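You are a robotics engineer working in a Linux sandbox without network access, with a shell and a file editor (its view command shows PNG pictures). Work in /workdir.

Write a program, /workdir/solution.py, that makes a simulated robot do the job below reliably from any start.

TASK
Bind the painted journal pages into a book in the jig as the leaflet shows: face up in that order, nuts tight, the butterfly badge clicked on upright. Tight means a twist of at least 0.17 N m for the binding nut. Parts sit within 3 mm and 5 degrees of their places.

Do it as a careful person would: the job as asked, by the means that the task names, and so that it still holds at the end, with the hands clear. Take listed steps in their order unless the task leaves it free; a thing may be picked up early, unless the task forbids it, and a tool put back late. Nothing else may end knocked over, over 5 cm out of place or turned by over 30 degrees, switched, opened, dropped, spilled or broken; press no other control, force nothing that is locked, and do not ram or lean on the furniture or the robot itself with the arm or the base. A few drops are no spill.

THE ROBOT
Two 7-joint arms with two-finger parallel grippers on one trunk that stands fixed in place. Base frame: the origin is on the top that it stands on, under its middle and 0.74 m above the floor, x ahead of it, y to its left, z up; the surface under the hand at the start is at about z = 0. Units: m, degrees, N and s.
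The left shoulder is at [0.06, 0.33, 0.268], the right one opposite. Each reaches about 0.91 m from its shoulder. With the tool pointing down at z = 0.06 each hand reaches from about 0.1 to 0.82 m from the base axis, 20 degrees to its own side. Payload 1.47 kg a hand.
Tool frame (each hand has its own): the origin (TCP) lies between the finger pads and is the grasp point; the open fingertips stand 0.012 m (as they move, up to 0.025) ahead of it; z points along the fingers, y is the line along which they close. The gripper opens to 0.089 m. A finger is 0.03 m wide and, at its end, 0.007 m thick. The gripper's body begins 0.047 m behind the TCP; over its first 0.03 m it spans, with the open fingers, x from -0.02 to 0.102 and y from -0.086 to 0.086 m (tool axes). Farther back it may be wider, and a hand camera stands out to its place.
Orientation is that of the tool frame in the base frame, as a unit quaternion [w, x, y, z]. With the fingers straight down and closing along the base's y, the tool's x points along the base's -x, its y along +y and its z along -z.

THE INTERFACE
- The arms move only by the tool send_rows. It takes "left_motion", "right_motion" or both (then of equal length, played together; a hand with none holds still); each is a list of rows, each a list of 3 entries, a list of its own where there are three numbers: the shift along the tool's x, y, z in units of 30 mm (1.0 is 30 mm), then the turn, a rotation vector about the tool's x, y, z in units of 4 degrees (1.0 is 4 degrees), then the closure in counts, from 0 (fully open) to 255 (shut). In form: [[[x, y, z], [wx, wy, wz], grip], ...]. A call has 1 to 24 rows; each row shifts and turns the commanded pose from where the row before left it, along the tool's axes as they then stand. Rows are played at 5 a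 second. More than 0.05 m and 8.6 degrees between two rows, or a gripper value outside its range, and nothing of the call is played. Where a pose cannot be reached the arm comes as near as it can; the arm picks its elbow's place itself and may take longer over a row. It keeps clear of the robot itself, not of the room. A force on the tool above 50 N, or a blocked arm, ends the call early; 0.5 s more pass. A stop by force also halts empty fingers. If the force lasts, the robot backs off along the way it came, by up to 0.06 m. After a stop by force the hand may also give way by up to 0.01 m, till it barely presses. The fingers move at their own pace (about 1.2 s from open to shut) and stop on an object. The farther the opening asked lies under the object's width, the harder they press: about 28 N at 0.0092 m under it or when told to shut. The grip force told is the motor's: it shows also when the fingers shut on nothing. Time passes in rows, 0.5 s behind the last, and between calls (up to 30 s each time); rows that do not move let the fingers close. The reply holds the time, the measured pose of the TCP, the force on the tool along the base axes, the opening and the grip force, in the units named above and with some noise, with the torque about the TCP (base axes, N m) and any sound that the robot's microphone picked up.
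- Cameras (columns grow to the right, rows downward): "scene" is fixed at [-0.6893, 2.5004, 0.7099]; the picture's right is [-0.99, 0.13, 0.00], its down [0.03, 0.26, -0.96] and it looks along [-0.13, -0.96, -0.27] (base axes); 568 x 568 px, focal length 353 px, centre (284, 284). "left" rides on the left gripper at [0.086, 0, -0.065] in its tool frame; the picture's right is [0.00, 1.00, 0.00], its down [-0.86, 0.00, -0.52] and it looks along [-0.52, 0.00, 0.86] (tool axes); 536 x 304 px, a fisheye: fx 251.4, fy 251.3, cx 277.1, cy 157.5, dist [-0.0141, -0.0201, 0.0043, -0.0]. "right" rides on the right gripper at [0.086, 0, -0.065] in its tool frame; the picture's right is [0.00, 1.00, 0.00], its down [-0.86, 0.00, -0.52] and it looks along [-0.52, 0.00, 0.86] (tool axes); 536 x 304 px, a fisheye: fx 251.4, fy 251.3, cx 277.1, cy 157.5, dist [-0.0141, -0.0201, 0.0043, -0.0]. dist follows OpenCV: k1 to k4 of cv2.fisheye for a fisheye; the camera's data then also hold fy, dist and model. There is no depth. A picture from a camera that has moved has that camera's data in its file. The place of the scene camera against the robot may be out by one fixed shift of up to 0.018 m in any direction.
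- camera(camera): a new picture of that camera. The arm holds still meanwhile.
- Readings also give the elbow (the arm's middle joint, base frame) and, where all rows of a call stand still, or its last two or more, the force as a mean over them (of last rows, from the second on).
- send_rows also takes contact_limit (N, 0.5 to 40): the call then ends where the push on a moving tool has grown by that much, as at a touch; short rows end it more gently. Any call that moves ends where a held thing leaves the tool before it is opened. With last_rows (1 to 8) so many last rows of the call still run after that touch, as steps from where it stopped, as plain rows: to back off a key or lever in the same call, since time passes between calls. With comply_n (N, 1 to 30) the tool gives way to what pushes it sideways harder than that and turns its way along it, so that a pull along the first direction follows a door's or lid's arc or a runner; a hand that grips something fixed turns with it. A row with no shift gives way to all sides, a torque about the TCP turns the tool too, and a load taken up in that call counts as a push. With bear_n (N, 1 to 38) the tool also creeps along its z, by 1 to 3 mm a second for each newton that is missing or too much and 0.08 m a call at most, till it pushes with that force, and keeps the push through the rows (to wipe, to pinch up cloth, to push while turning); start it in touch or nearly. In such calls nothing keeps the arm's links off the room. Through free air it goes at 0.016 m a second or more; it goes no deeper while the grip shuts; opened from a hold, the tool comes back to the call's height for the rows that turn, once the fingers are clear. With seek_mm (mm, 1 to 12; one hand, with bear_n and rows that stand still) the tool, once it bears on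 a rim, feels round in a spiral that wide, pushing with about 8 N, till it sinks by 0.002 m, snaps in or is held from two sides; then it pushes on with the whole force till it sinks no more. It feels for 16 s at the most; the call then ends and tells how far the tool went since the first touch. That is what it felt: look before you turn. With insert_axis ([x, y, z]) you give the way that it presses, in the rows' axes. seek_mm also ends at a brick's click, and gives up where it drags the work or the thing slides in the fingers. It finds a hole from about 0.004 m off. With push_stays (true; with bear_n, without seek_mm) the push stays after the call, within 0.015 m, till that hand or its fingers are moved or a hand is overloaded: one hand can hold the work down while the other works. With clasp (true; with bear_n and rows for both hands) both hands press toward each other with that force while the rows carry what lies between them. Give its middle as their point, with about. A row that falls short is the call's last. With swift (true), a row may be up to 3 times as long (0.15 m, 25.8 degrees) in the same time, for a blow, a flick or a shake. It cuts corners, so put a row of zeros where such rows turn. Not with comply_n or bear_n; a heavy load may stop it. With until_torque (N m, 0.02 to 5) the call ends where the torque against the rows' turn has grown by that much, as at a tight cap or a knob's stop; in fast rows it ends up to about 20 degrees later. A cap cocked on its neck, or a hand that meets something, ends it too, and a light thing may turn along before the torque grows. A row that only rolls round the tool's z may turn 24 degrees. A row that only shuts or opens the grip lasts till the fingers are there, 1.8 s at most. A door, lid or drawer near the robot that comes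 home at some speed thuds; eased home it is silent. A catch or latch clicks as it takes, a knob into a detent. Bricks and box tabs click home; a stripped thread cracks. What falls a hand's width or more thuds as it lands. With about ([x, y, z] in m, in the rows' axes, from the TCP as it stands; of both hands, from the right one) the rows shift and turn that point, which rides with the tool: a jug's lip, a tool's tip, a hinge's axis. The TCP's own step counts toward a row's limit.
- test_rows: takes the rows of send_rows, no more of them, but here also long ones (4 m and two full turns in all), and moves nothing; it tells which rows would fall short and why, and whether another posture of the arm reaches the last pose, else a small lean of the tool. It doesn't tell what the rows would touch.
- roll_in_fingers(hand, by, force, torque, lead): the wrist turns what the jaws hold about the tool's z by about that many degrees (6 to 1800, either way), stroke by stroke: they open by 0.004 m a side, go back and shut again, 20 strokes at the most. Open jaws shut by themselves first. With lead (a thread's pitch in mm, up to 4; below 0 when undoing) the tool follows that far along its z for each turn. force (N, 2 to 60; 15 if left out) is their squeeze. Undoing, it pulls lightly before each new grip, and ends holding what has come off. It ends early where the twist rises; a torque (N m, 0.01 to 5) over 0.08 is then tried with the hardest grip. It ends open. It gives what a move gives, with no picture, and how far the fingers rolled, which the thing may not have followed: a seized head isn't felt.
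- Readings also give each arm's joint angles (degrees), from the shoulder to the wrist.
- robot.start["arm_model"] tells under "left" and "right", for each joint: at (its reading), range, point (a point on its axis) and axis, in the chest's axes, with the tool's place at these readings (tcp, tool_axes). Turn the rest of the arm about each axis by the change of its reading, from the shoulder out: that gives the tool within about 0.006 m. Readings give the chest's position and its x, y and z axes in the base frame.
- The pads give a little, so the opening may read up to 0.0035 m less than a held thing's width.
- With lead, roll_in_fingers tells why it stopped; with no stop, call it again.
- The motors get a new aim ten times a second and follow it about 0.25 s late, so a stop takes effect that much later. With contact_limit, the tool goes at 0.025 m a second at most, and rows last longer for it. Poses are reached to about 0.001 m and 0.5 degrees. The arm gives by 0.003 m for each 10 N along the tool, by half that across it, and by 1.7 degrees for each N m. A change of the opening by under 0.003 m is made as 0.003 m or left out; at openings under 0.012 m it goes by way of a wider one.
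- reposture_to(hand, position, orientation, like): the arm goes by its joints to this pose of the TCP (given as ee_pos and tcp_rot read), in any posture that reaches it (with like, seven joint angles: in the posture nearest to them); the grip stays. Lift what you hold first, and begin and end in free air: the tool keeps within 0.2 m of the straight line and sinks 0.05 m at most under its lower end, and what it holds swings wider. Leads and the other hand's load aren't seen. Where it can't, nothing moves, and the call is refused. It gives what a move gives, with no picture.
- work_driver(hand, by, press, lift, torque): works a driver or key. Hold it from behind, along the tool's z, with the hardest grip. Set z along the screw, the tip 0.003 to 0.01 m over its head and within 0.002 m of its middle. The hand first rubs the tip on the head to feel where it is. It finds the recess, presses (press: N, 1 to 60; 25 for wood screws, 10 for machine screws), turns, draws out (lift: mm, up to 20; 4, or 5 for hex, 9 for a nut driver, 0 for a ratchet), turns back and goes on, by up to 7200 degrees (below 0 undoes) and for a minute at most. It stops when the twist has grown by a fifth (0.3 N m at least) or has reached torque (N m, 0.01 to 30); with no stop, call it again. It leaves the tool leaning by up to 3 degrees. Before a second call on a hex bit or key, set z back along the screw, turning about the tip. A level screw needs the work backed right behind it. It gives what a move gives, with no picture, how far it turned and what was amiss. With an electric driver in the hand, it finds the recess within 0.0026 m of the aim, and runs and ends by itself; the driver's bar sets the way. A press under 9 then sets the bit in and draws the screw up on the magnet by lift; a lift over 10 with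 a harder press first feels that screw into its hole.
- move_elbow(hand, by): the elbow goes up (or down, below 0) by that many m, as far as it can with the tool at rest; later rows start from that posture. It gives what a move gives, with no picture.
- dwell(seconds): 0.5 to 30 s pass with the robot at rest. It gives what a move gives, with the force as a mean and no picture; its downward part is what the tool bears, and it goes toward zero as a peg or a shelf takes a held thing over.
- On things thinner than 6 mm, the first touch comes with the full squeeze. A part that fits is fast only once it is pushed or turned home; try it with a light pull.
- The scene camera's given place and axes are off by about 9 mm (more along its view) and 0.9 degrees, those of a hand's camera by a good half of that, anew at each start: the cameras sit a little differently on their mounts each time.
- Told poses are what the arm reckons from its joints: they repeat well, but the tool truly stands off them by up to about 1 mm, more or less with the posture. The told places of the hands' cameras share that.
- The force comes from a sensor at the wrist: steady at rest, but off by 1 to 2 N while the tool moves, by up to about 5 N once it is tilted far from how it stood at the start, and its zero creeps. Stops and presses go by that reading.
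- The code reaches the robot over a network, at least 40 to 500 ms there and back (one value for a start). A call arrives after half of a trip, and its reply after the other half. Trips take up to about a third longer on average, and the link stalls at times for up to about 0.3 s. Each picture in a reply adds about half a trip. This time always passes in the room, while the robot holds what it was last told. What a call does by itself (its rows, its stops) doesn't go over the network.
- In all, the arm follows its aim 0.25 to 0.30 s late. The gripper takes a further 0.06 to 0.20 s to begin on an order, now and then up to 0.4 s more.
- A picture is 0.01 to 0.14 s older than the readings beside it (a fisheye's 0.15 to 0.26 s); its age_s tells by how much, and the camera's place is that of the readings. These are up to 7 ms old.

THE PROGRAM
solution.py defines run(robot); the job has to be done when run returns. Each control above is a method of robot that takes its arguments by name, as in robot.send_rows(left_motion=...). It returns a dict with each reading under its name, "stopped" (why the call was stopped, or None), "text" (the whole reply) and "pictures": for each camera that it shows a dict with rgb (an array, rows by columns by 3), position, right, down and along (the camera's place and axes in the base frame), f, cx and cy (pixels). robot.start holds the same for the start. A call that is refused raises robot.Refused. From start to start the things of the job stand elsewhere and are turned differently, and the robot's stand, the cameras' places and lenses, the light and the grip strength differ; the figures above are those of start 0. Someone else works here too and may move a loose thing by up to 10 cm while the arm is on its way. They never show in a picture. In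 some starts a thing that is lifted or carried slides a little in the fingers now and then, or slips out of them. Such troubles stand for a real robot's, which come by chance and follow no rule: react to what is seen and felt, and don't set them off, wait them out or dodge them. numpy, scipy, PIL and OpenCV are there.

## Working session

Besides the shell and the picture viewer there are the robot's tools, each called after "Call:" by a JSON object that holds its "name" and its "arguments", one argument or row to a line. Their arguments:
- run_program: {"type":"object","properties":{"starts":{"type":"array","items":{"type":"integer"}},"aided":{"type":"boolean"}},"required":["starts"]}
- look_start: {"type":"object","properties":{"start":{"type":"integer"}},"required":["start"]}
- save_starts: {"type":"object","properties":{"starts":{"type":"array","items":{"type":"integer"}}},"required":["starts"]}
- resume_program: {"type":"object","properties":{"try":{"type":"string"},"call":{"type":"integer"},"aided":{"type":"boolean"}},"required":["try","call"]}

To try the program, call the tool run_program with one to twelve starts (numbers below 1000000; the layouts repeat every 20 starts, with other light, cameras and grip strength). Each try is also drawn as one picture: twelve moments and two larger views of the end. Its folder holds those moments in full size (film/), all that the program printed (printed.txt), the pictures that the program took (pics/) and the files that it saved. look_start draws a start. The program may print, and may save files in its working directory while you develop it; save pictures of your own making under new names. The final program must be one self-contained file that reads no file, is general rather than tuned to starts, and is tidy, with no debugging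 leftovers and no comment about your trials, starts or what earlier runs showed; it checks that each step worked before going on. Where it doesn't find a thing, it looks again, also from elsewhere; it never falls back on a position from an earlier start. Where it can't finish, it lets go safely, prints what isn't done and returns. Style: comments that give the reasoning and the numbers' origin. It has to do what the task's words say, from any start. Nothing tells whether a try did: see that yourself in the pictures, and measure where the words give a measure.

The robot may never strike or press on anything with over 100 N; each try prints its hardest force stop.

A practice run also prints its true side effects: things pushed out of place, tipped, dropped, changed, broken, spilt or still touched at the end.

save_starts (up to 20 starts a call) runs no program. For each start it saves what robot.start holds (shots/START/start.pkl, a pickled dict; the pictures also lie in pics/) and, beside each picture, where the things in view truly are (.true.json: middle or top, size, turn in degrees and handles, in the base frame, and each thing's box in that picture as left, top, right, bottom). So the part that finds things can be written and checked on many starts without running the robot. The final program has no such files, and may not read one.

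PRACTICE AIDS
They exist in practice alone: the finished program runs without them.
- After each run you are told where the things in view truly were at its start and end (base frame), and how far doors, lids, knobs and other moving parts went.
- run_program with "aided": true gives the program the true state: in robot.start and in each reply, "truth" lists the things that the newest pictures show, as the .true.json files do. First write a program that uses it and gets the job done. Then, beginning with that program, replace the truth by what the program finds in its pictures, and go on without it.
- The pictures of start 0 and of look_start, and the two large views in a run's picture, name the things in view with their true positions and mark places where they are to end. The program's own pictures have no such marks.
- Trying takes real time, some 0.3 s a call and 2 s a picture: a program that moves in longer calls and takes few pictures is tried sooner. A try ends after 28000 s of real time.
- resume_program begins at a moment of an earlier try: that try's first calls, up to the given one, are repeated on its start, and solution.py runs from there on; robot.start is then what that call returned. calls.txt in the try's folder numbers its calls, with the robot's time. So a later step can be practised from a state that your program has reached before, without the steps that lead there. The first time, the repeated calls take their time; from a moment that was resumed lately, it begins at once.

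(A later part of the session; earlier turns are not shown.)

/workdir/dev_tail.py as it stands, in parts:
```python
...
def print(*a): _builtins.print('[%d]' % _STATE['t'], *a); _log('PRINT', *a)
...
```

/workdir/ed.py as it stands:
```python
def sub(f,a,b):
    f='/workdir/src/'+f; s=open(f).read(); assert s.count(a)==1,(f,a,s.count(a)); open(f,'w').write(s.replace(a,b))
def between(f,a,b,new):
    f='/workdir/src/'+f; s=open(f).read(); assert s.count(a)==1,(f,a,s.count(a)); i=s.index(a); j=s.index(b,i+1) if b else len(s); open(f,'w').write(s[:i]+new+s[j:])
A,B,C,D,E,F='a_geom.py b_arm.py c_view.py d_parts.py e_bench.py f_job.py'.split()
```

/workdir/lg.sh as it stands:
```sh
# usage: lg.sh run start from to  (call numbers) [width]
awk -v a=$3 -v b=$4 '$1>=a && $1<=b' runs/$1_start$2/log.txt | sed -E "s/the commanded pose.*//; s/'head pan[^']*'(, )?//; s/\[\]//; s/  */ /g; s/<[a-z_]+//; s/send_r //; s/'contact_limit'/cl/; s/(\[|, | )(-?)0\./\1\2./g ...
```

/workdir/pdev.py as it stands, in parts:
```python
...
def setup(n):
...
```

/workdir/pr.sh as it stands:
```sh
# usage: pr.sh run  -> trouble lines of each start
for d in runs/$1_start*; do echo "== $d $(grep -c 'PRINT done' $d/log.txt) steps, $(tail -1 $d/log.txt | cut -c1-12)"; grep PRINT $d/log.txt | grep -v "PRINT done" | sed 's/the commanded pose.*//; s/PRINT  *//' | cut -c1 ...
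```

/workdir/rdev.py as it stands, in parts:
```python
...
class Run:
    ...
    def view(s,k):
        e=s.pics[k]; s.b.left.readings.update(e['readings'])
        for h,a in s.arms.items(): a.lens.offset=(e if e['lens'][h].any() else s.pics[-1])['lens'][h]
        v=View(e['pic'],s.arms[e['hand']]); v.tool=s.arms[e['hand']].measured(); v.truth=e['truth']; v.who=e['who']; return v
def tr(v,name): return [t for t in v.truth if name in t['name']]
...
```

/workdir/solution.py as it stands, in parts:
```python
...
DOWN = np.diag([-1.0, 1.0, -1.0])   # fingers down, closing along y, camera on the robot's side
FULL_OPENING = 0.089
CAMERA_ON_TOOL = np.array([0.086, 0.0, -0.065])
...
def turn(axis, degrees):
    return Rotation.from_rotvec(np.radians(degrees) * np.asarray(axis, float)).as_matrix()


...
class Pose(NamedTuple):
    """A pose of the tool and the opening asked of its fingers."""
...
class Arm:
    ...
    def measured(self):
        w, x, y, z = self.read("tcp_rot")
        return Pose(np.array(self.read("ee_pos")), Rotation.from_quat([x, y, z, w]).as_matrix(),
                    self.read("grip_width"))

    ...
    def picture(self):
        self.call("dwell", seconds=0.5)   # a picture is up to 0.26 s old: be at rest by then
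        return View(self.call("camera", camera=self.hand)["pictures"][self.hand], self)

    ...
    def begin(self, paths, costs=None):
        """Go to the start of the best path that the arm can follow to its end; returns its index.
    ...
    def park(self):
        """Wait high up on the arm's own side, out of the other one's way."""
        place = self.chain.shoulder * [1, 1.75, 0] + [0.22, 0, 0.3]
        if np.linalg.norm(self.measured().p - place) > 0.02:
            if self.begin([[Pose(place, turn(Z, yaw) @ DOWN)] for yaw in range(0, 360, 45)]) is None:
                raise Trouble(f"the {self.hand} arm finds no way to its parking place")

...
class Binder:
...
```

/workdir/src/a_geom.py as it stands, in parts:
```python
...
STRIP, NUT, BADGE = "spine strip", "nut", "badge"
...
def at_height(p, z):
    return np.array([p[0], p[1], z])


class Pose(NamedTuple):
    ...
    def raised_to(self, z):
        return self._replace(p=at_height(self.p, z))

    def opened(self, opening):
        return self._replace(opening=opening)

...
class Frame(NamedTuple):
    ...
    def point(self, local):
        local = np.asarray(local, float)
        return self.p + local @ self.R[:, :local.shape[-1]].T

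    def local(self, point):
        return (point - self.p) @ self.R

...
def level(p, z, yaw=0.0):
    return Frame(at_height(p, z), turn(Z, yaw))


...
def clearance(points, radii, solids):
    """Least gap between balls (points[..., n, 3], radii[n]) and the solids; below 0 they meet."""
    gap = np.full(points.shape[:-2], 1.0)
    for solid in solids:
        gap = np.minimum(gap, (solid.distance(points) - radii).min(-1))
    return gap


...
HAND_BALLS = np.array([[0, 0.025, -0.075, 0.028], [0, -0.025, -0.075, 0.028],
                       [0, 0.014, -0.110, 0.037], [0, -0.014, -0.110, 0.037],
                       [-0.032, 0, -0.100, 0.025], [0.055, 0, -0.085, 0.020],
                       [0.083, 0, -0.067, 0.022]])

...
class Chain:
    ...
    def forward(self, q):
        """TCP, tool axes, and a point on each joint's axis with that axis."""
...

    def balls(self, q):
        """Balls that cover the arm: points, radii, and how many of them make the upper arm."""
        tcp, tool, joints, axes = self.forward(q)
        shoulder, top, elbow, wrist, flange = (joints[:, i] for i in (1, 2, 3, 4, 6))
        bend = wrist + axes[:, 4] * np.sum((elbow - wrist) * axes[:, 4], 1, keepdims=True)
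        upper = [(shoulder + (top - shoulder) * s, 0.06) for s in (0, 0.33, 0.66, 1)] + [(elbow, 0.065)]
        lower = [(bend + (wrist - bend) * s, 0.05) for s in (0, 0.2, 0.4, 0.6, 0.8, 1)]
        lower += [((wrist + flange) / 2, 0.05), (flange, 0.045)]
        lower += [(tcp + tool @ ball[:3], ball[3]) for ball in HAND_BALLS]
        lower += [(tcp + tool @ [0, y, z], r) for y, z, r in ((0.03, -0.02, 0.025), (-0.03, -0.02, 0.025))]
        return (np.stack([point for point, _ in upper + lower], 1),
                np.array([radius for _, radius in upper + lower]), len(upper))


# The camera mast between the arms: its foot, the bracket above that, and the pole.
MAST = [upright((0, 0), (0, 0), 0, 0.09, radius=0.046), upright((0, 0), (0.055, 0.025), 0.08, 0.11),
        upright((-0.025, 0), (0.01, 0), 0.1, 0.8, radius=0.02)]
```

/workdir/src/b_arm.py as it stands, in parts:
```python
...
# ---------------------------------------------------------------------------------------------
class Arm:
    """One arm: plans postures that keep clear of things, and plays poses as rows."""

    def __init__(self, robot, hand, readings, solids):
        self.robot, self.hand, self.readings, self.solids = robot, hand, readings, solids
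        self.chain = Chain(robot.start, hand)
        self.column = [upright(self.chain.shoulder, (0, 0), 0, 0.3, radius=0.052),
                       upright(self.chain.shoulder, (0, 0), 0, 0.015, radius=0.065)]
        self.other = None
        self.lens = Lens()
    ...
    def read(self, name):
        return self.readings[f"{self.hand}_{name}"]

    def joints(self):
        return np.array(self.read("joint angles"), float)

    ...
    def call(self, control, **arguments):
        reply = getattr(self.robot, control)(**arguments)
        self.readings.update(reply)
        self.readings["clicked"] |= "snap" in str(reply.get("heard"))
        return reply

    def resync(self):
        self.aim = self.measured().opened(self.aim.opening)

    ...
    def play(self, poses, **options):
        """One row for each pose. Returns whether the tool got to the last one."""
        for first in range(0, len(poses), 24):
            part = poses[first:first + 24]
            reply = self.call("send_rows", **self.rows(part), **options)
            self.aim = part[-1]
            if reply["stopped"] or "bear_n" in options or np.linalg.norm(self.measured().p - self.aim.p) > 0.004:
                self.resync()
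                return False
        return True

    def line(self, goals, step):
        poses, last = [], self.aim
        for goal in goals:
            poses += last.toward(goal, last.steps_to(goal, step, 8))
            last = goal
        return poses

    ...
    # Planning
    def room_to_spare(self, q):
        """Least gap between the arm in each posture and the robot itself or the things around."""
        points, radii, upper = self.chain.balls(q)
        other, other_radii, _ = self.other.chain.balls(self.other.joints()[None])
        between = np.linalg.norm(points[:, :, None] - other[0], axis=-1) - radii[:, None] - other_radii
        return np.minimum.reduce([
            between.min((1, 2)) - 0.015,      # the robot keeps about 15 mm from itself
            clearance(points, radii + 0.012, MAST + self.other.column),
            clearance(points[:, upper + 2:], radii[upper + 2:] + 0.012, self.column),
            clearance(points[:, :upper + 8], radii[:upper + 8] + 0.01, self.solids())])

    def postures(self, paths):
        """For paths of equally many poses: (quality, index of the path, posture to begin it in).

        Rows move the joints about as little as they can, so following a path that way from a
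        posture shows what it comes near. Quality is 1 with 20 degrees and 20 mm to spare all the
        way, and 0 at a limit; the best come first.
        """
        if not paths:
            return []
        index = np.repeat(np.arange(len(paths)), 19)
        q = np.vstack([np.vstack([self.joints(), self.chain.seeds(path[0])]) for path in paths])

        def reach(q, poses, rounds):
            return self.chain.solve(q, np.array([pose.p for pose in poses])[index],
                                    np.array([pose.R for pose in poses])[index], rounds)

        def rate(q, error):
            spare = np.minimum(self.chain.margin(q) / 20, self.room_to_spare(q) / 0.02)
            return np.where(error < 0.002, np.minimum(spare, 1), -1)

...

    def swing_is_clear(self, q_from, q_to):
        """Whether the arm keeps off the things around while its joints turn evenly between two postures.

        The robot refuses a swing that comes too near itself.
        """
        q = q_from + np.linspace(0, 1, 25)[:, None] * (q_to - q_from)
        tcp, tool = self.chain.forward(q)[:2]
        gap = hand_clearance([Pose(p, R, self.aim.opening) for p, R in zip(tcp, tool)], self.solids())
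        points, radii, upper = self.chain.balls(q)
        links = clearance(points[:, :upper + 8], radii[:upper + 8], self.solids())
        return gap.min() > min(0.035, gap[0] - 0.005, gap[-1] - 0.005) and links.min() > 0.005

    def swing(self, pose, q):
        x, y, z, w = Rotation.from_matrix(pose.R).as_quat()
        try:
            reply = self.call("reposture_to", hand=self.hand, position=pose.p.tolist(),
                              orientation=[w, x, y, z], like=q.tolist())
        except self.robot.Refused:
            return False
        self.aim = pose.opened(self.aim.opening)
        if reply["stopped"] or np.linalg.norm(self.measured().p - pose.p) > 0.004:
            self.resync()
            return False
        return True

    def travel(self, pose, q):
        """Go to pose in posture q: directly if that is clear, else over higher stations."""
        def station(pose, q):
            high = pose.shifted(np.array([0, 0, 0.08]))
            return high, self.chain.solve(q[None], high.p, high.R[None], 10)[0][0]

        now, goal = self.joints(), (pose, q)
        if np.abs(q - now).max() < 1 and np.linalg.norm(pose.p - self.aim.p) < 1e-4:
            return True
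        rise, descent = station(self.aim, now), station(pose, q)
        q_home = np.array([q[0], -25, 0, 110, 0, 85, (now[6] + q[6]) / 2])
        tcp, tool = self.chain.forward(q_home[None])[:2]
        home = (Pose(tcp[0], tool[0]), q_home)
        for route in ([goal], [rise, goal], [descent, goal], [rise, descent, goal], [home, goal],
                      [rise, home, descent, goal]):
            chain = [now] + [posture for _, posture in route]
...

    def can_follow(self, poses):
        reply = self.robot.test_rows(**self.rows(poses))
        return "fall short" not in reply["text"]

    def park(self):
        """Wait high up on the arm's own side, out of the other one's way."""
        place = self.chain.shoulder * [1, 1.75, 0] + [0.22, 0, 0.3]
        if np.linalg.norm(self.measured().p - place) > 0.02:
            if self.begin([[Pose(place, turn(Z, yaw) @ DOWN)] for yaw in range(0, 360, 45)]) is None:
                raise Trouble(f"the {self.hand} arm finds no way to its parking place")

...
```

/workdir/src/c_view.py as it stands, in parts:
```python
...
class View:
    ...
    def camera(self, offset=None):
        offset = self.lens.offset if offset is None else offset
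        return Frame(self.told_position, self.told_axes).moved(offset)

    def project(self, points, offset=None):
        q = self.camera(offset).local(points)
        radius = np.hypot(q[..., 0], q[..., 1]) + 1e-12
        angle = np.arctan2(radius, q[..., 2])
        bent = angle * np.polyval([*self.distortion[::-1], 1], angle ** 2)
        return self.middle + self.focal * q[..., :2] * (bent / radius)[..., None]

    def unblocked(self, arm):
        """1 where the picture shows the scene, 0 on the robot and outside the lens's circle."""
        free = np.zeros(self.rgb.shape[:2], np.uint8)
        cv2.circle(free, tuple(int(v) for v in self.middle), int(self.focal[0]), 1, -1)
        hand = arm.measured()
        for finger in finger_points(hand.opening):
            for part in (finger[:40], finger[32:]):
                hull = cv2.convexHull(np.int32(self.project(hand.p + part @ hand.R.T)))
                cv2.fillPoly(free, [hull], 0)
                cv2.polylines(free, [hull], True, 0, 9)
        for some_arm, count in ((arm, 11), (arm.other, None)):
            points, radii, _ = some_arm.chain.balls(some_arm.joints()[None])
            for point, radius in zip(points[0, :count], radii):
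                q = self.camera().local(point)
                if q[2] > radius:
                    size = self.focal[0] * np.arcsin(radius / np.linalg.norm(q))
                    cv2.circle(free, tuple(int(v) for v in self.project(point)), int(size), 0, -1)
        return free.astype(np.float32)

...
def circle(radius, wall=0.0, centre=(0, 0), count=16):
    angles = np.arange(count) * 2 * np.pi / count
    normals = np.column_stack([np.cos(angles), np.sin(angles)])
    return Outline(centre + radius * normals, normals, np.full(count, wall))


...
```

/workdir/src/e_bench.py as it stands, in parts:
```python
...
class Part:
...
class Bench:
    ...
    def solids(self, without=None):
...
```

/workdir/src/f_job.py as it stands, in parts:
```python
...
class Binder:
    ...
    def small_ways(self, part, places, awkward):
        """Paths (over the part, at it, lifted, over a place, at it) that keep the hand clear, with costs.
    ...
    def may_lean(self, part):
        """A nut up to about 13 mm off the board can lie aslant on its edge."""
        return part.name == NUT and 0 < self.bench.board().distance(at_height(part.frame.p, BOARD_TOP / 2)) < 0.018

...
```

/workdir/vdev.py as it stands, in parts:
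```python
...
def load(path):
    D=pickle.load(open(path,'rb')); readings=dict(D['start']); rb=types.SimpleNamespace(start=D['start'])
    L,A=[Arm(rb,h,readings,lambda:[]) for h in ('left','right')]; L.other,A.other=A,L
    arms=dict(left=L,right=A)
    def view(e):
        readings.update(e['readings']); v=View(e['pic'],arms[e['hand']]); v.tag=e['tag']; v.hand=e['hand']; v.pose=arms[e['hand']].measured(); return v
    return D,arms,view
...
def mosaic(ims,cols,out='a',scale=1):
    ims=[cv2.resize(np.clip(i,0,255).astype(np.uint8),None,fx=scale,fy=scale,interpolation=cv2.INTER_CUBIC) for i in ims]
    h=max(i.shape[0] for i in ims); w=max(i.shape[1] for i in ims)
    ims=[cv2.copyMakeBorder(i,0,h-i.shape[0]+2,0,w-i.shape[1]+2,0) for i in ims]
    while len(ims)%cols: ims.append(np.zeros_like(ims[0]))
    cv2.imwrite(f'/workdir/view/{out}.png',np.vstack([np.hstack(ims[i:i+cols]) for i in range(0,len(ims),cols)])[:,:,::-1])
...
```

```bash
cd /workdir; cat > r4.py <<'EOF'
from rdev import *
R=Run(26,4); last=None
for p in R.pics:
    t=[t for t in p['truth'] if t['name']=='binding board']
    if t and t[0]['centre']!=last: last=t[0]['centre']; print(p['n'],p['who'],last)
EOF
python3 r4.py; sh lg.sh 026 4 397 412 150| grep -v camera; echo; sh lg.sh 026 4 128 135 | grep -v camera; for x in "2 314 321" "7 296 306"; do echo; sh lg.sh 026 $x | grep -E "fit|camera|PRINT"; done; grep -B8 -A6 "no longer shows" runs/026_start{1,3}/log.txt | grep -E "fit|camera|PRINT" | cut -c14-190 | sed 's/  */ /g'
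```

```text
4 take_survey<find_everything [0.331, -0.02, 0.018]
400 seen_in_book<put_in_book [0.351, -0.249, 0.018]
 397 721.2 approach repost r [.2803 -.578 .3] w .0888 F [-.2 .4 .1] [-47 -29 -1 132 -1 77 -3] 
 397 721.2 PRINT neither hand can take the nut where it lies
 398 724.2 seen_in_book repost r [.2787 -.0167 .1164] w .0888 F [-1.3 -.1 .2] [46 -9 2 149 32 38 -98] 
 401 728.2 take_survey repost r [.2799 -.5782 .3004] w .0888 F [.2 .3 .0] [-50 -29 1 132 1 77 -94] 
 402 731.6 take_survey repost l [.3603 .0702 .24] w .0888 F [-.5 .4 .0] [86 -11 -43 122 -6 74 -159] 
 405 739.6 take_survey repost l [.3607 .2996 .2402] w .0888 F [-1.0 .5 .0] [-27 -32 29 139 11 77 149] 
 408 743.8 take_survey repost l [.2099 .0595 .2401] w .0888 F [-.7 .6 1.2] [61 -38 3 150 -4 62 40] 
 411 747.1 take_survey repost l [.2604 .3903 .2403] w .0888 F [-.4 .3 1.1] [6 -69 -20 161 -15 80 -26] 

 128 206.6 fit examine [.2523 .3166 .0315] y2.6 tilt0.0 sh0.73 | TRUE teal p [.253 .315 .03] y-88.0 t0 z[.029 .032]
 129 210.7 take_sheet repost r [.2813 .2266 .1119] w .0888 F [-2.7 .9 -.4] [62 21 3 121 121 25 -50] 
 132 211.8 fit check_still_there [.25 .3185 .0315] y2.1 tilt0.0 sh0.79 | TRUE teal p [.253 .315 .03] y-88.0 t0 z[.029 .032]
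 133 213.9 take_sheet r [.2811 .2268 .0625] w .0252 F [-2.6 .8 -.8] 
 134 216.3 take_sheet r {cl: 5} [.2796 .254 .0421] w .0252 F [-2.4 1.0 -.2] ["stopped in row 7 (right hand): the force on the tool changed by as much as was asked; 
 135 217.3 take_sheet r [.2815 .2267 .0638] w .0252 F [-2.7 .7 -.6] 
 135 217.3 PRINT the finger met something on its way under the teal page

 316 631.7 examine camera right #59
 316 631.7 fit examine [.1607 .1129 .011 ] y0.0 tilt0.0 sh0.75 | TRUE bindin [.161 .113 .006] y108.0 t0 z[.0 .011]
 321 638.2 check_still_there camera right #60
 321 638.2 PRINT the nut no longer shows where it was

 298 454.0 seen_in_book camera right #55
 301 457.2 examine camera right #56
 304 459.9 examine camera right #57
 304 459.9 fit examine [.229 .1216 .02 ] y0.0 tilt0.0 sh0.84 | TRUE bindin [.23 .121 .015] y-14.0 t0 z[.009 .02]
t1/log.txt- 436 957.1 PRINT done: tighten the near nut
t1/log.txt- 441 963.3 examine<approach camera right #74
t1/log.txt- 441 963.3 fit examine<approach [ 0.4362 -0.0294 0.02 ] y0.0 tilt0.0 sh0.90 | TRUE butter [0.437, -0.029, 0.015] y5.0 t0 z[0.009, 0.02]
t1/log.txt- 445 967.6 check_still_there<carry camera right #75
t1/log.txt: 445 967.6 PRINT the badge no longer shows where it was
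t1/log.txt- 449 971.5 seen_in_book<put_in_book camera right #76
t1/log.txt- 452 974.4 examine<approach camera right #77
t3/log.txt- 381 697.8 examine<approach camera right #60
t3/log.txt- 381 697.8 fit examine<approach [0.2866 0.2195 0.02 ] y0.0 tilt0.0 sh0.96 | TRUE bindin [0.287, 0.22, 0.015] y-33.0 t0 z[0.009, 0.02]
t3/log.txt- 386 702.9 check_still_there<carry camera right #61
t3/log.txt: 386 702.9 PRINT the nut no longer shows where it was
t3/log.txt- 390 707.1 seen_in_book<put_in_book camera right #62
t3/log.txt- 393 710.1 examine<approach camera right #63
```

```bash
cd /workdir; sh lg.sh 026 4 362 397 150| grep -v -E "camera|survey"; cat > r4.py <<'EOF'
from rdev import *
ims=[]
def crop(v): return np.clip(v.rgb,0,255).astype(np.uint8)
for s in (1,2,3,7):
    R=Run(26,s); L=open(f'runs/026_start{s}/log.txt').read().split('\n'); n=[int(l.split()[0]) for l in L if 'no longer shows' in l][0]
    k=[i for i,p in enumerate(R.pics) if p['n']==n][0]; v=R.view(k); ims.append(crop(v)); print(s,k,[(t['name'],t['centre']) for t in v.truth if 'nut' in t['name'] or 'badge' in t['name']])
R=Run(26,7); ks=[i for i,p in enumerate(R.pics) if p['n']>395][:]
for k in [i for i,p in enumerate(R.pics) if 'see_held_part' in p['who']][-1:]:
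    for kk in (k-2,k): v=R.view(kk); ims.append(crop(v)); print(kk,v.who,[(t['centre'],t['yaw']) for t in tr(v,'badge')])
mosaic(ims,2)
EOF
python3 r4.py
```

```text
 362 661.1 seen_in_book repost r [.2785 -.0171 .116] w .0 F [-1.0 .0 .0] [46 -9 2 149 32 38 -98] 
 363 663.1 seen_in_book r [.2788 -.0172 .1162] w .0888 F [-1.4 -.1 .0] 
 392 715.1 examine repost r [.1706 .2297 .0889] w .0888 F [-.8 .2 .0] [76 20 2 123 10 18 -20] 
 394 716.2 fit examine [.1678 .2924 .011 ] y0.0 tilt0.0 sh0.42 | TRUE bindin [.17 .291 .011] y131.0 t37 z[-.003 .026]
 395 716.2 approach reposture_to REFUSED it found no way there; nothing moved
 396 720.1 approach repost r [.279 -.5777 .38] w .0888 F [.0 .3 .1] [-48 -28 -1 118 0 89 -3] ['heard: thud']
 397 721.2 approach repost r [.2803 -.578 .3] w .0888 F [-.2 .4 .1] [-47 -29 -1 132 -1 77 -3] 
 397 721.2 PRINT neither hand can take the nut where it lies
1 75 [('binding nut', [0.322, 0.132, 0.055]), ('binding nut', [0.25, 0.133, 0.055]), ('butterfly badge', [0.445, 0.021, 0.015])]
2 60 [('binding nut', [0.129, 0.192, 0.006]), ('binding nut', [0.322, 0.033, 0.055]), ('butterfly badge', [0.412, -0.127, 0.015])]
3 61 [('binding nut', [0.257, 0.174, 0.015]), ('butterfly badge', [0.426, 0.031, 0.015])]
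7 54 [('binding nut', [0.23, 0.121, 0.015]), ('binding nut', [0.172, 0.076, 0.015]), ('butterfly badge', [0.378, -0.094, 0.015])]
65 examine<approach [([0.378, -0.094, 0.015], -46.0)]
67 see_held_part<put_round [([0.25, -0.13, 0.063], -90.0)]
```

View /workdir/view/a.png

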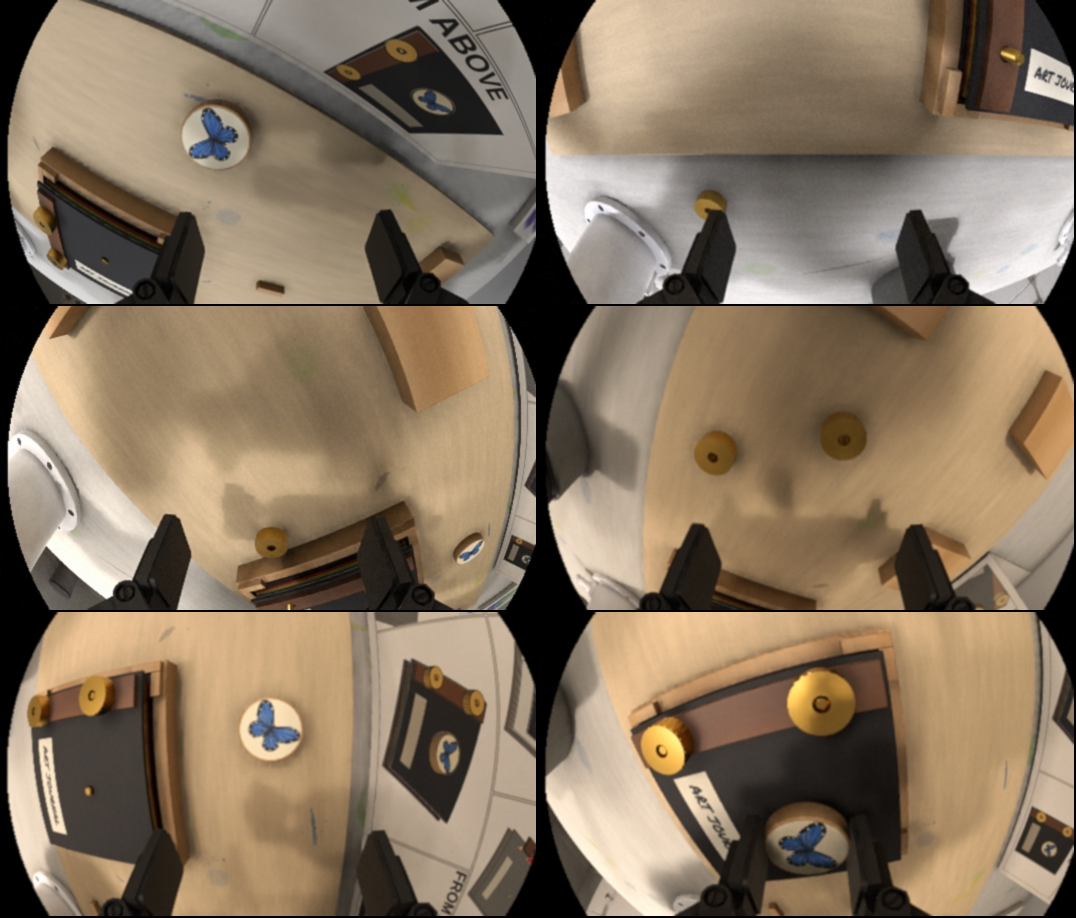

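```bash
cd /workdir; sh lg.sh 026 6 318 400 140| grep -v -E "camera|survey|fit see_held" | cut -c1-140 | head -60; sh lg.sh 026 1 330 352 140| grep -v -E "camera|survey|fit see_held"
```

```text
 318 619.6 approach reposture_to REFUSED it found no way there; nothing moved
 319 619.6 approach reposture_to REFUSED it found no way there; nothing moved
 320 619.6 approach reposture_to REFUSED it found no way there; nothing moved
 321 619.6 approach reposture_to REFUSED it found no way there; nothing moved
 322 619.6 approach reposture_to REFUSED it found no way there; nothing moved
 323 619.6 approach reposture_to REFUSED it found no way there; nothing moved
 324 619.6 approach reposture_to REFUSED it found no way there; nothing moved
 325 619.6 approach reposture_to REFUSED it found no way there; nothing moved
 326 619.6 approach reposture_to REFUSED it found no way there; nothing moved
 327 619.6 approach reposture_to REFUSED it found no way there; nothing moved
 328 619.6 approach reposture_to REFUSED it found no way there; nothing moved
 329 619.6 approach reposture_to REFUSED it found no way there; nothing moved
 330 619.6 approach reposture_to REFUSED it found no way there; nothing moved
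 331 623.1 approach repost r [.1288 .0393 .4337] w .0887 F [-.3 .1 .2] [76 -25 2 110 1 85 54] 
 332 623.1 approach reposture_to REFUSED it found no way there; nothing moved
 333 623.1 approach reposture_to REFUSED it found no way there; nothing moved
 334 624.6 approach repost r [.1287 .0398 .5131] w .0887 F [-.7 .7 .4] [78 -19 1 90 0 98 55] 
 335 624.6 approach reposture_to REFUSED it found no way there; nothing moved
 336 624.6 approach reposture_to REFUSED it found no way there; nothing moved
 337 626.1 approach repost r [.1293 .0395 .5929] w .0887 F [-.3 .5 .2] [76 -7 2 62 0 114 55] 
 338 626.1 approach reposture_to REFUSED it found no way there; nothing moved
 339 626.1 approach reposture_to REFUSED it found no way there; nothing moved
 340 626.1 approach reposture_to REFUSED it found no way there; nothing moved
 341 626.1 approach reposture_to REFUSED it found no way there; nothing moved
 342 626.1 approach reposture_to REFUSED it found no way there; nothing moved
 343 628.5 approach repost r [.2911 -.0338 .4331] w .0887 F [-.6 .0 .3] [54 -25 -1 110 0 85 75] 
 344 628.5 approach reposture_to REFUSED it found no way there; nothing moved
 345 631.5 approach repost r [.2797 -.5775 .3006] w .0887 F [-.2 .9 .0] [-48 -29 0 132 0 77 87] 
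 346 635.6 examine repost l [.2145 .1862 .0808] w .0887 F [1.0 .9 .6] [88 -30 -52 161 -21 61 -152] 
 348 636.7 fit examine [.1644 .2172 .011 ] y0.0 tilt0.0 sh0.46 | TRUE bindin [.165 .216 .01] y19.0 t25 z[-.001 .021]
 349 639.3 approach repost l [.1665 .2177 .0669] w .0887 F [.7 .6 .7] [39 -23 -13 169 10 61 -158] 
 353 642.5 carry l [.1669 .2173 .0458] w .0401 F [.1 1.2 1.0] 
 354 644.1 carry l {cl: 5} [.167 .2173 .0309] w .0401 F [.3 .9 .6] 
 355 645.6 carry l [.167 .2173 .0309] w .0232 F [-.1 .6 .6] 
 356 647.3 carry l [.1671 .2174 .1053] w .0232 F [.6 .6 .2] 
 357 651.5 carry l [.4303 -.1184 .1052] w .0232 F [.2 1.1 .2] 
 358 652.7 set_down l [.4306 -.1184 .0535] w .0232 F [.5 1.2 .7] 
 359 655.0 set_down l {cl: 5} [.4302 -.1181 .0389] w .0232 F [-.3 1.7 3.7] 
 360 656.2 let_go l [.43 -.1181 .0377] w .0355 F [.4 .9 .6] 
 361 657.6 let_go l [.4305 -.1186 .0781] w .0355 F [.3 .9 .7] 
 362 658.8 approach repost l [.4293 -.1182 .1569] w .0355 F [.5 .5 .6] [43 46 -2 63 21 94 -141] 
 363 661.2 approach repost l [.2789 .5781 .3799] w .0355 F [.5 .1 .2] [-6 -33 -29 117 -15 92 -122] 
 364 662.3 approach repost l [.2798 .5779 .2995] w .0355 F [.2 .5 .2] [-7 -35 -32 131 -18 80 -120] 
 364 662.3 PRINT the nut cannot be taken to the book
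 365 665.5 seen_in_book repost r [.2216 -.0164 .1159] w .0887 F [-.6 .7 .1] [65 -2 6 139 -18 58 142] 
 368 670.0 approach repost r [.2798 -.5778 .2998] w .0887 F [-.6 .7 .0] [-48 -29 0 132 0 77 132] 
 368 670.0 PRINT neither hand can take the nut where it lies
 369 674.1 seen_in_book repost r [.2214 -.0169 .1167] w .0887 F [-1.0 .4 -.1] [67 -3 4 139 -18 58 142] 
 398 717.3 examine repost r [.3988 -.1716 .0889] w .0887 F [-.5 .7 .5] [25 -10 0 159 38 19 -71] 
 400 718.4 fit examine [ .4309 -.1201 .02 ] y0.0 tilt0.0 sh0.96 | TRUE bindin [.43 -.119 .015] y15.0 t0 z[.009 .02]
 331 631.3 carry l [.1702 .392 .0462] w .0403 F [.1 -.4 .1] 
 332 632.9 carry l {cl: 5} [.1697 .392 .0315] w .0403 F [.1 -.4 .1] 
 333 634.1 carry l [.1696 .392 .0314] w .0237 F [-.1 -.3 .0] 
 334 635.7 carry l [.1698 .3917 .1054] w .0237 F [.1 .0 -.3] 
 335 639.1 carry l [.3845 .1286 .1049] w .0 F [-.1 -.5 -.3] ['stopped in row 15 (left hand): the held thing left the tool; 
 335 639.1 PRINT the left hand did not get where it was sent: stopped in row 15 (left hand): the held thing left the tool; 
 336 642.2 seen_in_book repost l [.2795 .5771 .2997] w .0 F [.1 -.4 .3] [-49 -29 0 132 0 77 131] 
 337 645.3 seen_in_book repost r [.2199 .0817 .1159] w .0 F [.2 -.1 -.4] [62 -4 7 150 -11 15 19] 
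 338 647.5 seen_in_book r [.2199 .0815 .1171] w .0883 F [.1 .1 -.8] 
 341 651.9 approach repost r [.2798 -.5781 .3] w .0883 F [.0 .0 -.5] [-48 -29 0 132 0 77 -4] 
 341 651.9 PRINT neither hand can take the nut where it lies
 342 655.9 seen_in_book repost r [.2199 .0814 .116] w .0883 F [.3 .3 -.7] [62 -4 7 150 -11 15 19] 
```

```bash
cd /workdir
cat src/*.py dev_tail.py > solution.py; cat >> solution.py <<'EOF'

def _run(robot):
    b=Binder(robot); b.left.park(); b.right.park()
    def look(a,cam,target):
        cam=np.array(cam); d=np.array(target)-cam; d/=np.linalg.norm(d); P=[]
        for roll in (0,180,90,-90,45,-45):
            r=np.cross(d,Z); r/=np.linalg.norm(r); C=turn(d,roll)@np.array([r,np.cross(d,r),d]).T
            R=C@np.array([[0,1,0],[-.855,0,-.519],[-.519,0,.855]]); R=Rotation.from_matrix(R).as_matrix()
            P.append([Pose(cam-R@CAMERA_ON_TOOL,R,FULL_OPENING)])
        print(a.begin(P)); a.picture()
    look(b.left,[.42,.0,.35],[.12,-.38,.33])
    look(b.left,[.15,.05,.4],[.12,-.38,.33])
    look(b.left,[.2,-.12,.62],[.12,-.38,.3])
    b.right.begin([[Pose(np.array([.42,-.25,.15]),DOWN)]])
    look(b.left,[.35,.12,.38],[.35,-.25,.38])
    look(b.left,[.62,.02,.42],[.35,-.25,.38])
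    look(b.left,[.4,.1,.3],[0,0,.35])
EOF
```

```text
(no output)
```

Call:
{"name": "run_program", "arguments": {
  "starts": [10],
  "aided": true
}}

```text
start 10: the program ran to its end; ended at 46 s after 21 calls; force stops 0; side effects: none; picture: runs/027_start10/film.png
truly, at the start (base frame, m): red painted page middle [0.253, -0.455, 0.03], turned -86.0 degrees; yellow butterfly page middle [0.409, 0.215, 0.03], turned -93.0 degrees; teal painted page middle [0.253, 0.215, 0.03], turned -88.0 degrees; white intention page middle [0.409, 0.06, 0.03], turned -95.0 degrees; front cover middle [0.409, -0.455, 0.033], turned -87.0 degrees; spine strip middle [0.266, -0.29, 0.022], turned -90.0 degrees; binding nut middle [0.181, 0.023, 0.015], turned -132.0 degrees; binding nut middle [0.113, 0.161, 0.006], turned -113.0 degrees; butterfly badge middle [0.412, -0.248, 0.015], turned 20.0 degrees; back cover middle [0.286, -0.12, 0.044], turned -90.0 degrees; binding leaflet middle [0.598, -0.12, 0.133], turned -90.0 degrees; binding board middle [0.331, -0.12, 0.018], turned -90.0 degrees
truly, at the end (base frame, m): red painted page middle [0.253, -0.455, 0.03], turned -86.0 degrees; yellow butterfly page middle [0.409, 0.215, 0.03], turned -93.0 degrees; teal painted page middle [0.253, 0.215, 0.03], turned -88.0 degrees; white intention page middle [0.409, 0.06, 0.03], turned -95.0 degrees; front cover middle [0.409, -0.455, 0.033], turned -87.0 degrees; spine strip middle [0.266, -0.29, 0.022], turned -90.0 degrees; binding nut middle [0.181, 0.023, 0.015], turned -132.0 degrees; binding nut middle [0.113, 0.161, 0.006], turned -113.0 degrees; butterfly badge middle [0.412, -0.248, 0.015], turned 20.0 degrees; binding board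 middle [0.331, -0.12, 0.018], turned -90.0 degrees; back cover middle [0.286, -0.12, 0.044], turned -90.0 degrees; binding leaflet middle [0.598, -0.12, 0.133], turned -90.0 degrees; yellow brush cloth middle [0.311, 0.427, 0.021], its own corners [[0.232, 0.343, 0.004], [0.316, 0.408, 0.001], [0.359, 0.513, 0.001], [0.201, 0.415, 0.001]], 23% lying open; small blue canvas middle [0.591, -0.63, 0.009], turned -86.0 degrees
[8] 5
[16] 2
[24] 0
[36] 3
[40] 3
[44] 3
```

```bash
cd /workdir; cat > r5.py <<'EOF'
from rdev import *
R=Run(27,10); ims=[]
for k in range(len(R.pics)):
    v=R.view(k); im=cv2.resize(np.clip(v.rgb,0,255).astype(np.uint8),None,fx=1.4,fy=1.4)
    a=R.b.right; pts,rad,_=a.chain.balls(a.joints()[None])
    for p,r in list(zip(pts[0],rad))+[(np.array([-.025,0,z]),.025) for z in (.2,.3,.4,.5,.6,.7)]:
        q=v.camera().local(p)
        if q[2]>r: cv2.circle(im,tuple(int(x*1.4) for x in v.project(p)),int(1.4*v.focal[0]*np.arcsin(r/np.linalg.norm(q))),(255,0,0),1)
    ims.append(im)
mosaic(ims,2)
print(R.b.right.chain.points,R.b.right.chain.axes,R.b.right.chain.home)
EOF
python3 r5.py
```

```text
[[ 0.0601 -0.33    0.2678]
 [ 0.0601 -0.33    0.2678]
 [-0.0525 -0.1812  0.4937]
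 [-0.0125 -0.1968  0.5239]
 [ 0.2863 -0.3598  0.6104]
 [ 0.2863 -0.3598  0.6104]
 [ 0.3508 -0.4002  0.5134]] [[ 0.      0.      1.    ]
 [ 0.7974  0.6035  0.    ]
 [-0.3843  0.5078  0.771 ]
 [ 0.5206  0.8089 -0.2733]
 [ 0.8457 -0.5325  0.0349]
 [ 0.5327  0.8463  0.002 ]
 [ 0.0018  0.0012 -1.    ]] [-52.88 -39.56  25.41 124.65  15.98  91.95 147.8 ]
```

View /workdir/view/a.png

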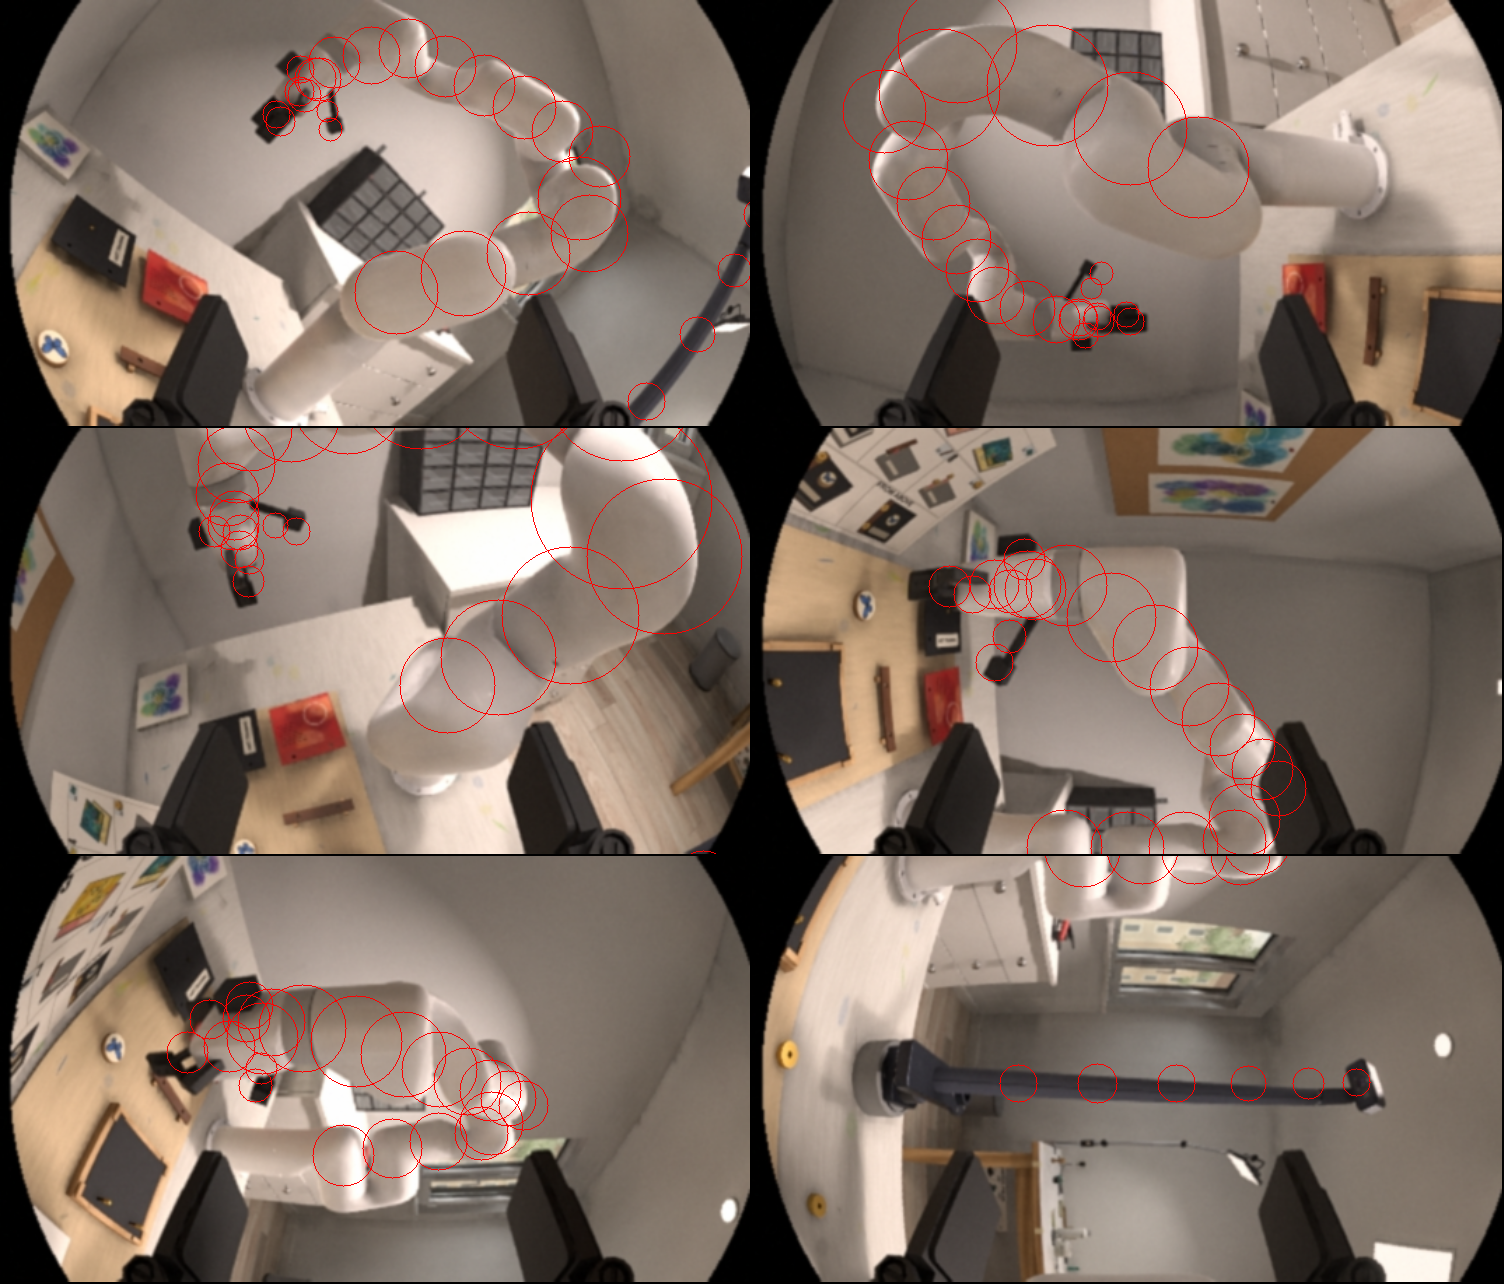

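```bash
cd /workdir; python3 - <<'EOF'
from ed import *
between(A,'    def balls(self','\n\n# The camera mast','''    def balls(self, q):
        """Balls that cover the arm from the shoulder out: points and radii; see UPPER_ARM and HAND."""
        tcp, tool, joints, axes = self.forward(q)
        shoulder, top, elbow, wrist, flange = (joints[:, i] for i in (1, 2, 3, 4, 6))
        bulge = shoulder + 0.065 * self.axes[0, 2] * axes[:, 1]   # the motor housing, on the inner side
        bend = wrist + axes[:, 4] * np.sum((elbow - wrist) * axes[:, 4], 1, keepdims=True)
        balls = [(bulge, 0.055), (bulge + 0.3 * (top - shoulder), 0.055), (elbow, 0.06)]
        balls += [(shoulder + (top - shoulder) * s, 0.055) for s in (0, 0.33, 0.66, 1)]
        balls += [(bend + (wrist - bend) * s, 0.05) for s in (0, 0.2, 0.4, 0.6, 0.8, 1)]
        balls += [(flange - back * tool[:, :, 2], 0.043) for back in (0.1, 0.05, 0)]
        balls += [(tcp + tool @ ball[:3], ball[3]) for ball in HAND_BALLS]
        balls += [(tcp + tool @ [0, y, -0.02], 0.025) for y in (-0.03, 0.03)]
        return np.stack([point for point, _ in balls], 1), np.array([radius for _, radius in balls])


UPPER_ARM, WRIST_AND_HAND, LINKS = slice(0, 7), slice(11, None), slice(0, 16)   # of those balls
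''')
sub(A,'see UPPER_ARM and HAND."""','see the slices below."""')
sub(A,'UPPER_ARM, WRIST_AND_HAND, LINKS = slice(0, 7), slice(11, None), slice(0, 16)   # of those balls','BULGE, FROM_WRIST, LINKS = slice(0, 2), slice(11, None), slice(0, 16)')
sub(A,'[0.083, 0, -0.067, 0.022]','[0.088, 0, -0.067, 0.022]')
sub(C,'''        for some_arm, count in ((arm, 11), (arm.other, None)):
            points, radii, _ = some_arm''','''        for some_arm, count in ((arm, FROM_WRIST.start), (arm.other, None)):
            points, radii = some_arm''')
between(B,'    def room_to_spare','    def postures','''    def room_to_spare(self, q):
        """Least gap between the arm in each posture and the robot itself or the things around."""
        points, radii = self.chain.balls(q)
        other = self.other.chain.balls(self.other.joints()[None])[0]

        def gap(points, radii, others, other_radii):
            return (np.linalg.norm(points[:, :, None] - others[:, None], axis=-1) - radii[:, None] - other_radii).min((1, 2))

        ends = points[:, FROM_WRIST], radii[FROM_WRIST]
        return np.minimum.reduce([
            gap(points, radii, other, radii), gap(*ends, points[:, BULGE], radii[BULGE]),
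            clearance(points, radii, MAST + self.other.column), clearance(*ends, self.column),
            clearance(points[:, LINKS], radii[LINKS], self.solids())]) - 0.012   # the robot keeps about that much

''')
between(B,'    def swing_is_clear','    def can_follow','''    def swing_is_clear(self, q_from, q_to):
        """Whether the arm keeps off the things around while its joints turn evenly between two postures."""
        q = q_from + np.linspace(0, 1, 25)[:, None] * (q_to - q_from)
        points, radii = self.chain.balls(q)
        gap = clearance(points, radii, self.solids())
        return gap.min() > min(0.06, gap[0] - 0.02, gap[-1] - 0.02)

    def swing(self, pose, q):
        x, y, z, w = Rotation.from_matrix(pose.R).as_quat()
        try:
            reply = self.call("reposture_to", hand=self.hand, position=pose.p.tolist(),
                              orientation=[w, x, y, z], like=q.tolist())
        except self.robot.Refused:
            return False
        self.aim = pose.opened(self.aim.opening)
        return self.arrived(reply)

    def travel(self, pose, q):
        """Rise, then swing to a high pose in posture q: directly if that is clear, else by a still higher one."""
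        self.play(self.line([station(self.aim)], 0.05) if self.aim.p[2] < SWING_HEIGHT - 0.005 else [])
        now = self.joints()
        q_high = np.array([q[0], -25, 0, 110, 0, 85, (now[6] + q[6]) / 2])
        tcp, tool = self.chain.forward(q_high[None])[:2]
        for route in ([(pose, q)], [(Pose(tcp[0], tool[0]), q_high), (pose, q)]):
            postures = [now] + [posture for _, posture in route]
            if self.aim.p[2] > SWING_HEIGHT - 0.03 and all(map(self.swing_is_clear, postures, postures[1:])):
                if all(self.swing(*stop) for stop in route):
                    return True
        return False

    def begin(self, paths, costs=None):
        """Go to the start of the best path that the arm can follow to its end; returns its index.

        Costs are on the scale of the quality. None comes back if no path will do.
        """
        costs = np.zeros(len(paths)) if costs is None else np.asarray(costs)
        ranked, tried = sorted(self.postures(paths), key=lambda c: costs[c[1]] - c[0]), []
        for _, index, q in ranked:
            # What the robot has turned down, it will turn down again with little changed.
            if len(tried) == 8 or any(np.abs(q - old).max() < 15 for old in tried):
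                continue
            tried.append(q)
            first = paths[index][0]
            if self.travel(station(first), q) and self.can_follow(paths[index]):
                if self.play(self.line([first.opened(self.aim.opening)], 0.04)):
                    return index
        return None

''')
sub(B,'''            if reply["stopped"] or "bear_n" in options or np.linalg.norm(self.measured().p - self.aim.p) > 0.004:
                self.resync()
                return False
        return True
''','''            if not self.arrived(reply):
                return False
        return True

    def arrived(self, reply):
        if reply["stopped"] or np.linalg.norm(self.measured().p - self.aim.p) > 0.004:
            self.resync()
            return False
        return True
''')
sub(B,'''        if not paths:
            return []
''','''        if not paths:
            return []
        paths = [[station(path[0]), *path] for path in paths]
''')
sub(B,'''(quality, index of the path, posture to begin it in).''','''(quality, index of the path, posture at its station).''')
sub(B,'self.room_to_spare(q) / 0.02)','self.room_to_spare(q) / 0.03)')
sub(B,'and 20 mm to spare','and 30 mm to spare')
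sub(B,'''class Arm:
''','''# In a swing by the joints the robot picks the way, and the tool may sink 5 cm under its lower end.
# So swings go only between high stations, and the hand comes down from there in a straight line.
SWING_HEIGHT = 0.20


def station(pose):
    return pose.raised_to(max(pose.p[2], SWING_HEIGHT))


class Arm:
''')
sub(B,'''        place = self.chain.shoulder * [1, 1.75, 0] + [0.22, 0, 0.3]
''','''        place = at_height(self.chain.shoulder, 0.3) + PARK_R * turn(Z, np.sign(self.chain.shoulder[1]) * PARK_A) @ X
''')
sub(B,'SWING_HEIGHT = 0.20\n','SWING_HEIGHT = 0.20\nPARK_A, PARK_R = 48, 0.33\n')
EOF
cat > p4.py <<'EOF'
import pdev
from pdev import *
def feas(b,part):
    o=''
    for aw in (False,True):
        for arm in (b.right,b.left):
            if not aw and b.may_lean(part): o+='  -  '; continue
            places=[level(b.bench.jig.point([.02,.15]),.02,y) for y in range(0,360,90)]
            ways=b.small_ways(part,places,aw); r=arm.postures([p for _,p in ways])
            o+=' %4.2f'%max(c[0] for c in r) if r else '  .  '
    return o
cases=[(4,.17,.291),(12,.105,.234),(10,.113,.161),(6,.166,.216),(1,.053,.114),(1,.166,.392),(2,.129,.192),(19,.107,.02),(3,.163,.426)]
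for n,x,y in cases:
    o='%2d %.3f %.3f'%(n,x,y)
    for a,r in ((48,.33),(90,.38),(10,.36)):
        pdev.PARK_A,pdev.PARK_R=a,r
        b=setup(n); B=b.bench; B.loose=[]; part=Part(NUT,level([x,y],.011)); B.loose=[part]
        o+=' |'+feas(b,part)
    print(o,flush=True)
EOF
sed -i 's/    def test_rows(s,\*\*k): return {.text.:..}/    def test_rows(s,**k): return {"text":""}\n    def send_rows(s,**k): return {"stopped":None}/' pdev.py; time python3 p4.py
cat > r5.py <<'EOF'
from rdev import *
S=pickle.load(open('shots/10/start.pkl','rb')); b=Binder(types.SimpleNamespace(start=S)); P=S['pictures']['scene']; im=np.array(P['rgb']).copy(); sc=1000/im.shape[1]; im=cv2.resize(im,None,fx=sc,fy=sc)
for a in (b.left,b.right):
    pts,rad=a.chain.balls(a.joints()[None])
    for i,(p,r) in enumerate(zip(pts[0],rad)):
        q=(p-P['position'])@np.array([P['right'],P['down'],P['along']]).T
        if q[2]>r and (i<2 or i==3): cv2.circle(im,(int(sc*(P['cx']+P['f']*q[0]/q[2])),int(sc*(P['cy']+P['f']*q[1]/q[2]))),int(sc*P['f']*r/q[2]),(255,0,0) if i<2 else (0,0,255),2)
mosaic([im[250:850]],1)
EOF
python3 r5.py
```

```text
 4 0.170 0.291 |  -    -    .    .   |  -    -    .    .   |  -    -    .    .  
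12 0.105 0.234 |  .    .    .   0.22 |  .    .   0.14 0.20 |  .    .    .   0.23
10 0.113 0.161 |  .    .   0.91 0.89 | 0.18  .   0.92 0.87 |  .    .   0.93 0.89
 6 0.166 0.216 |  -    -    .   0.50 |  -    -   0.26 0.48 |  -    -   0.53 0.51
 1 0.053 0.114 |  .   0.16 0.69 0.47 |  .   0.14 0.68 0.45 |  .   0.18 0.70 0.48
 1 0.166 0.392 |  -    -    .   0.02 |  -    -    .   -0.00 |  -    -    .   0.02
 2 0.129 0.192 |  .    .   0.54 0.69 |  .    .   0.84 0.67 |  .    .   0.73 0.74
19 0.107 0.020 |  .    .   0.62 0.63 |  .    .   0.61 0.61 |  .    .   0.63 0.64
 3 0.163 0.426 |  -    -    .   0.33 |  -    -    .   0.31 |  -    -    .   0.32
real	1m28.316s
user	1m25.246s
sys	0m3.105s
```

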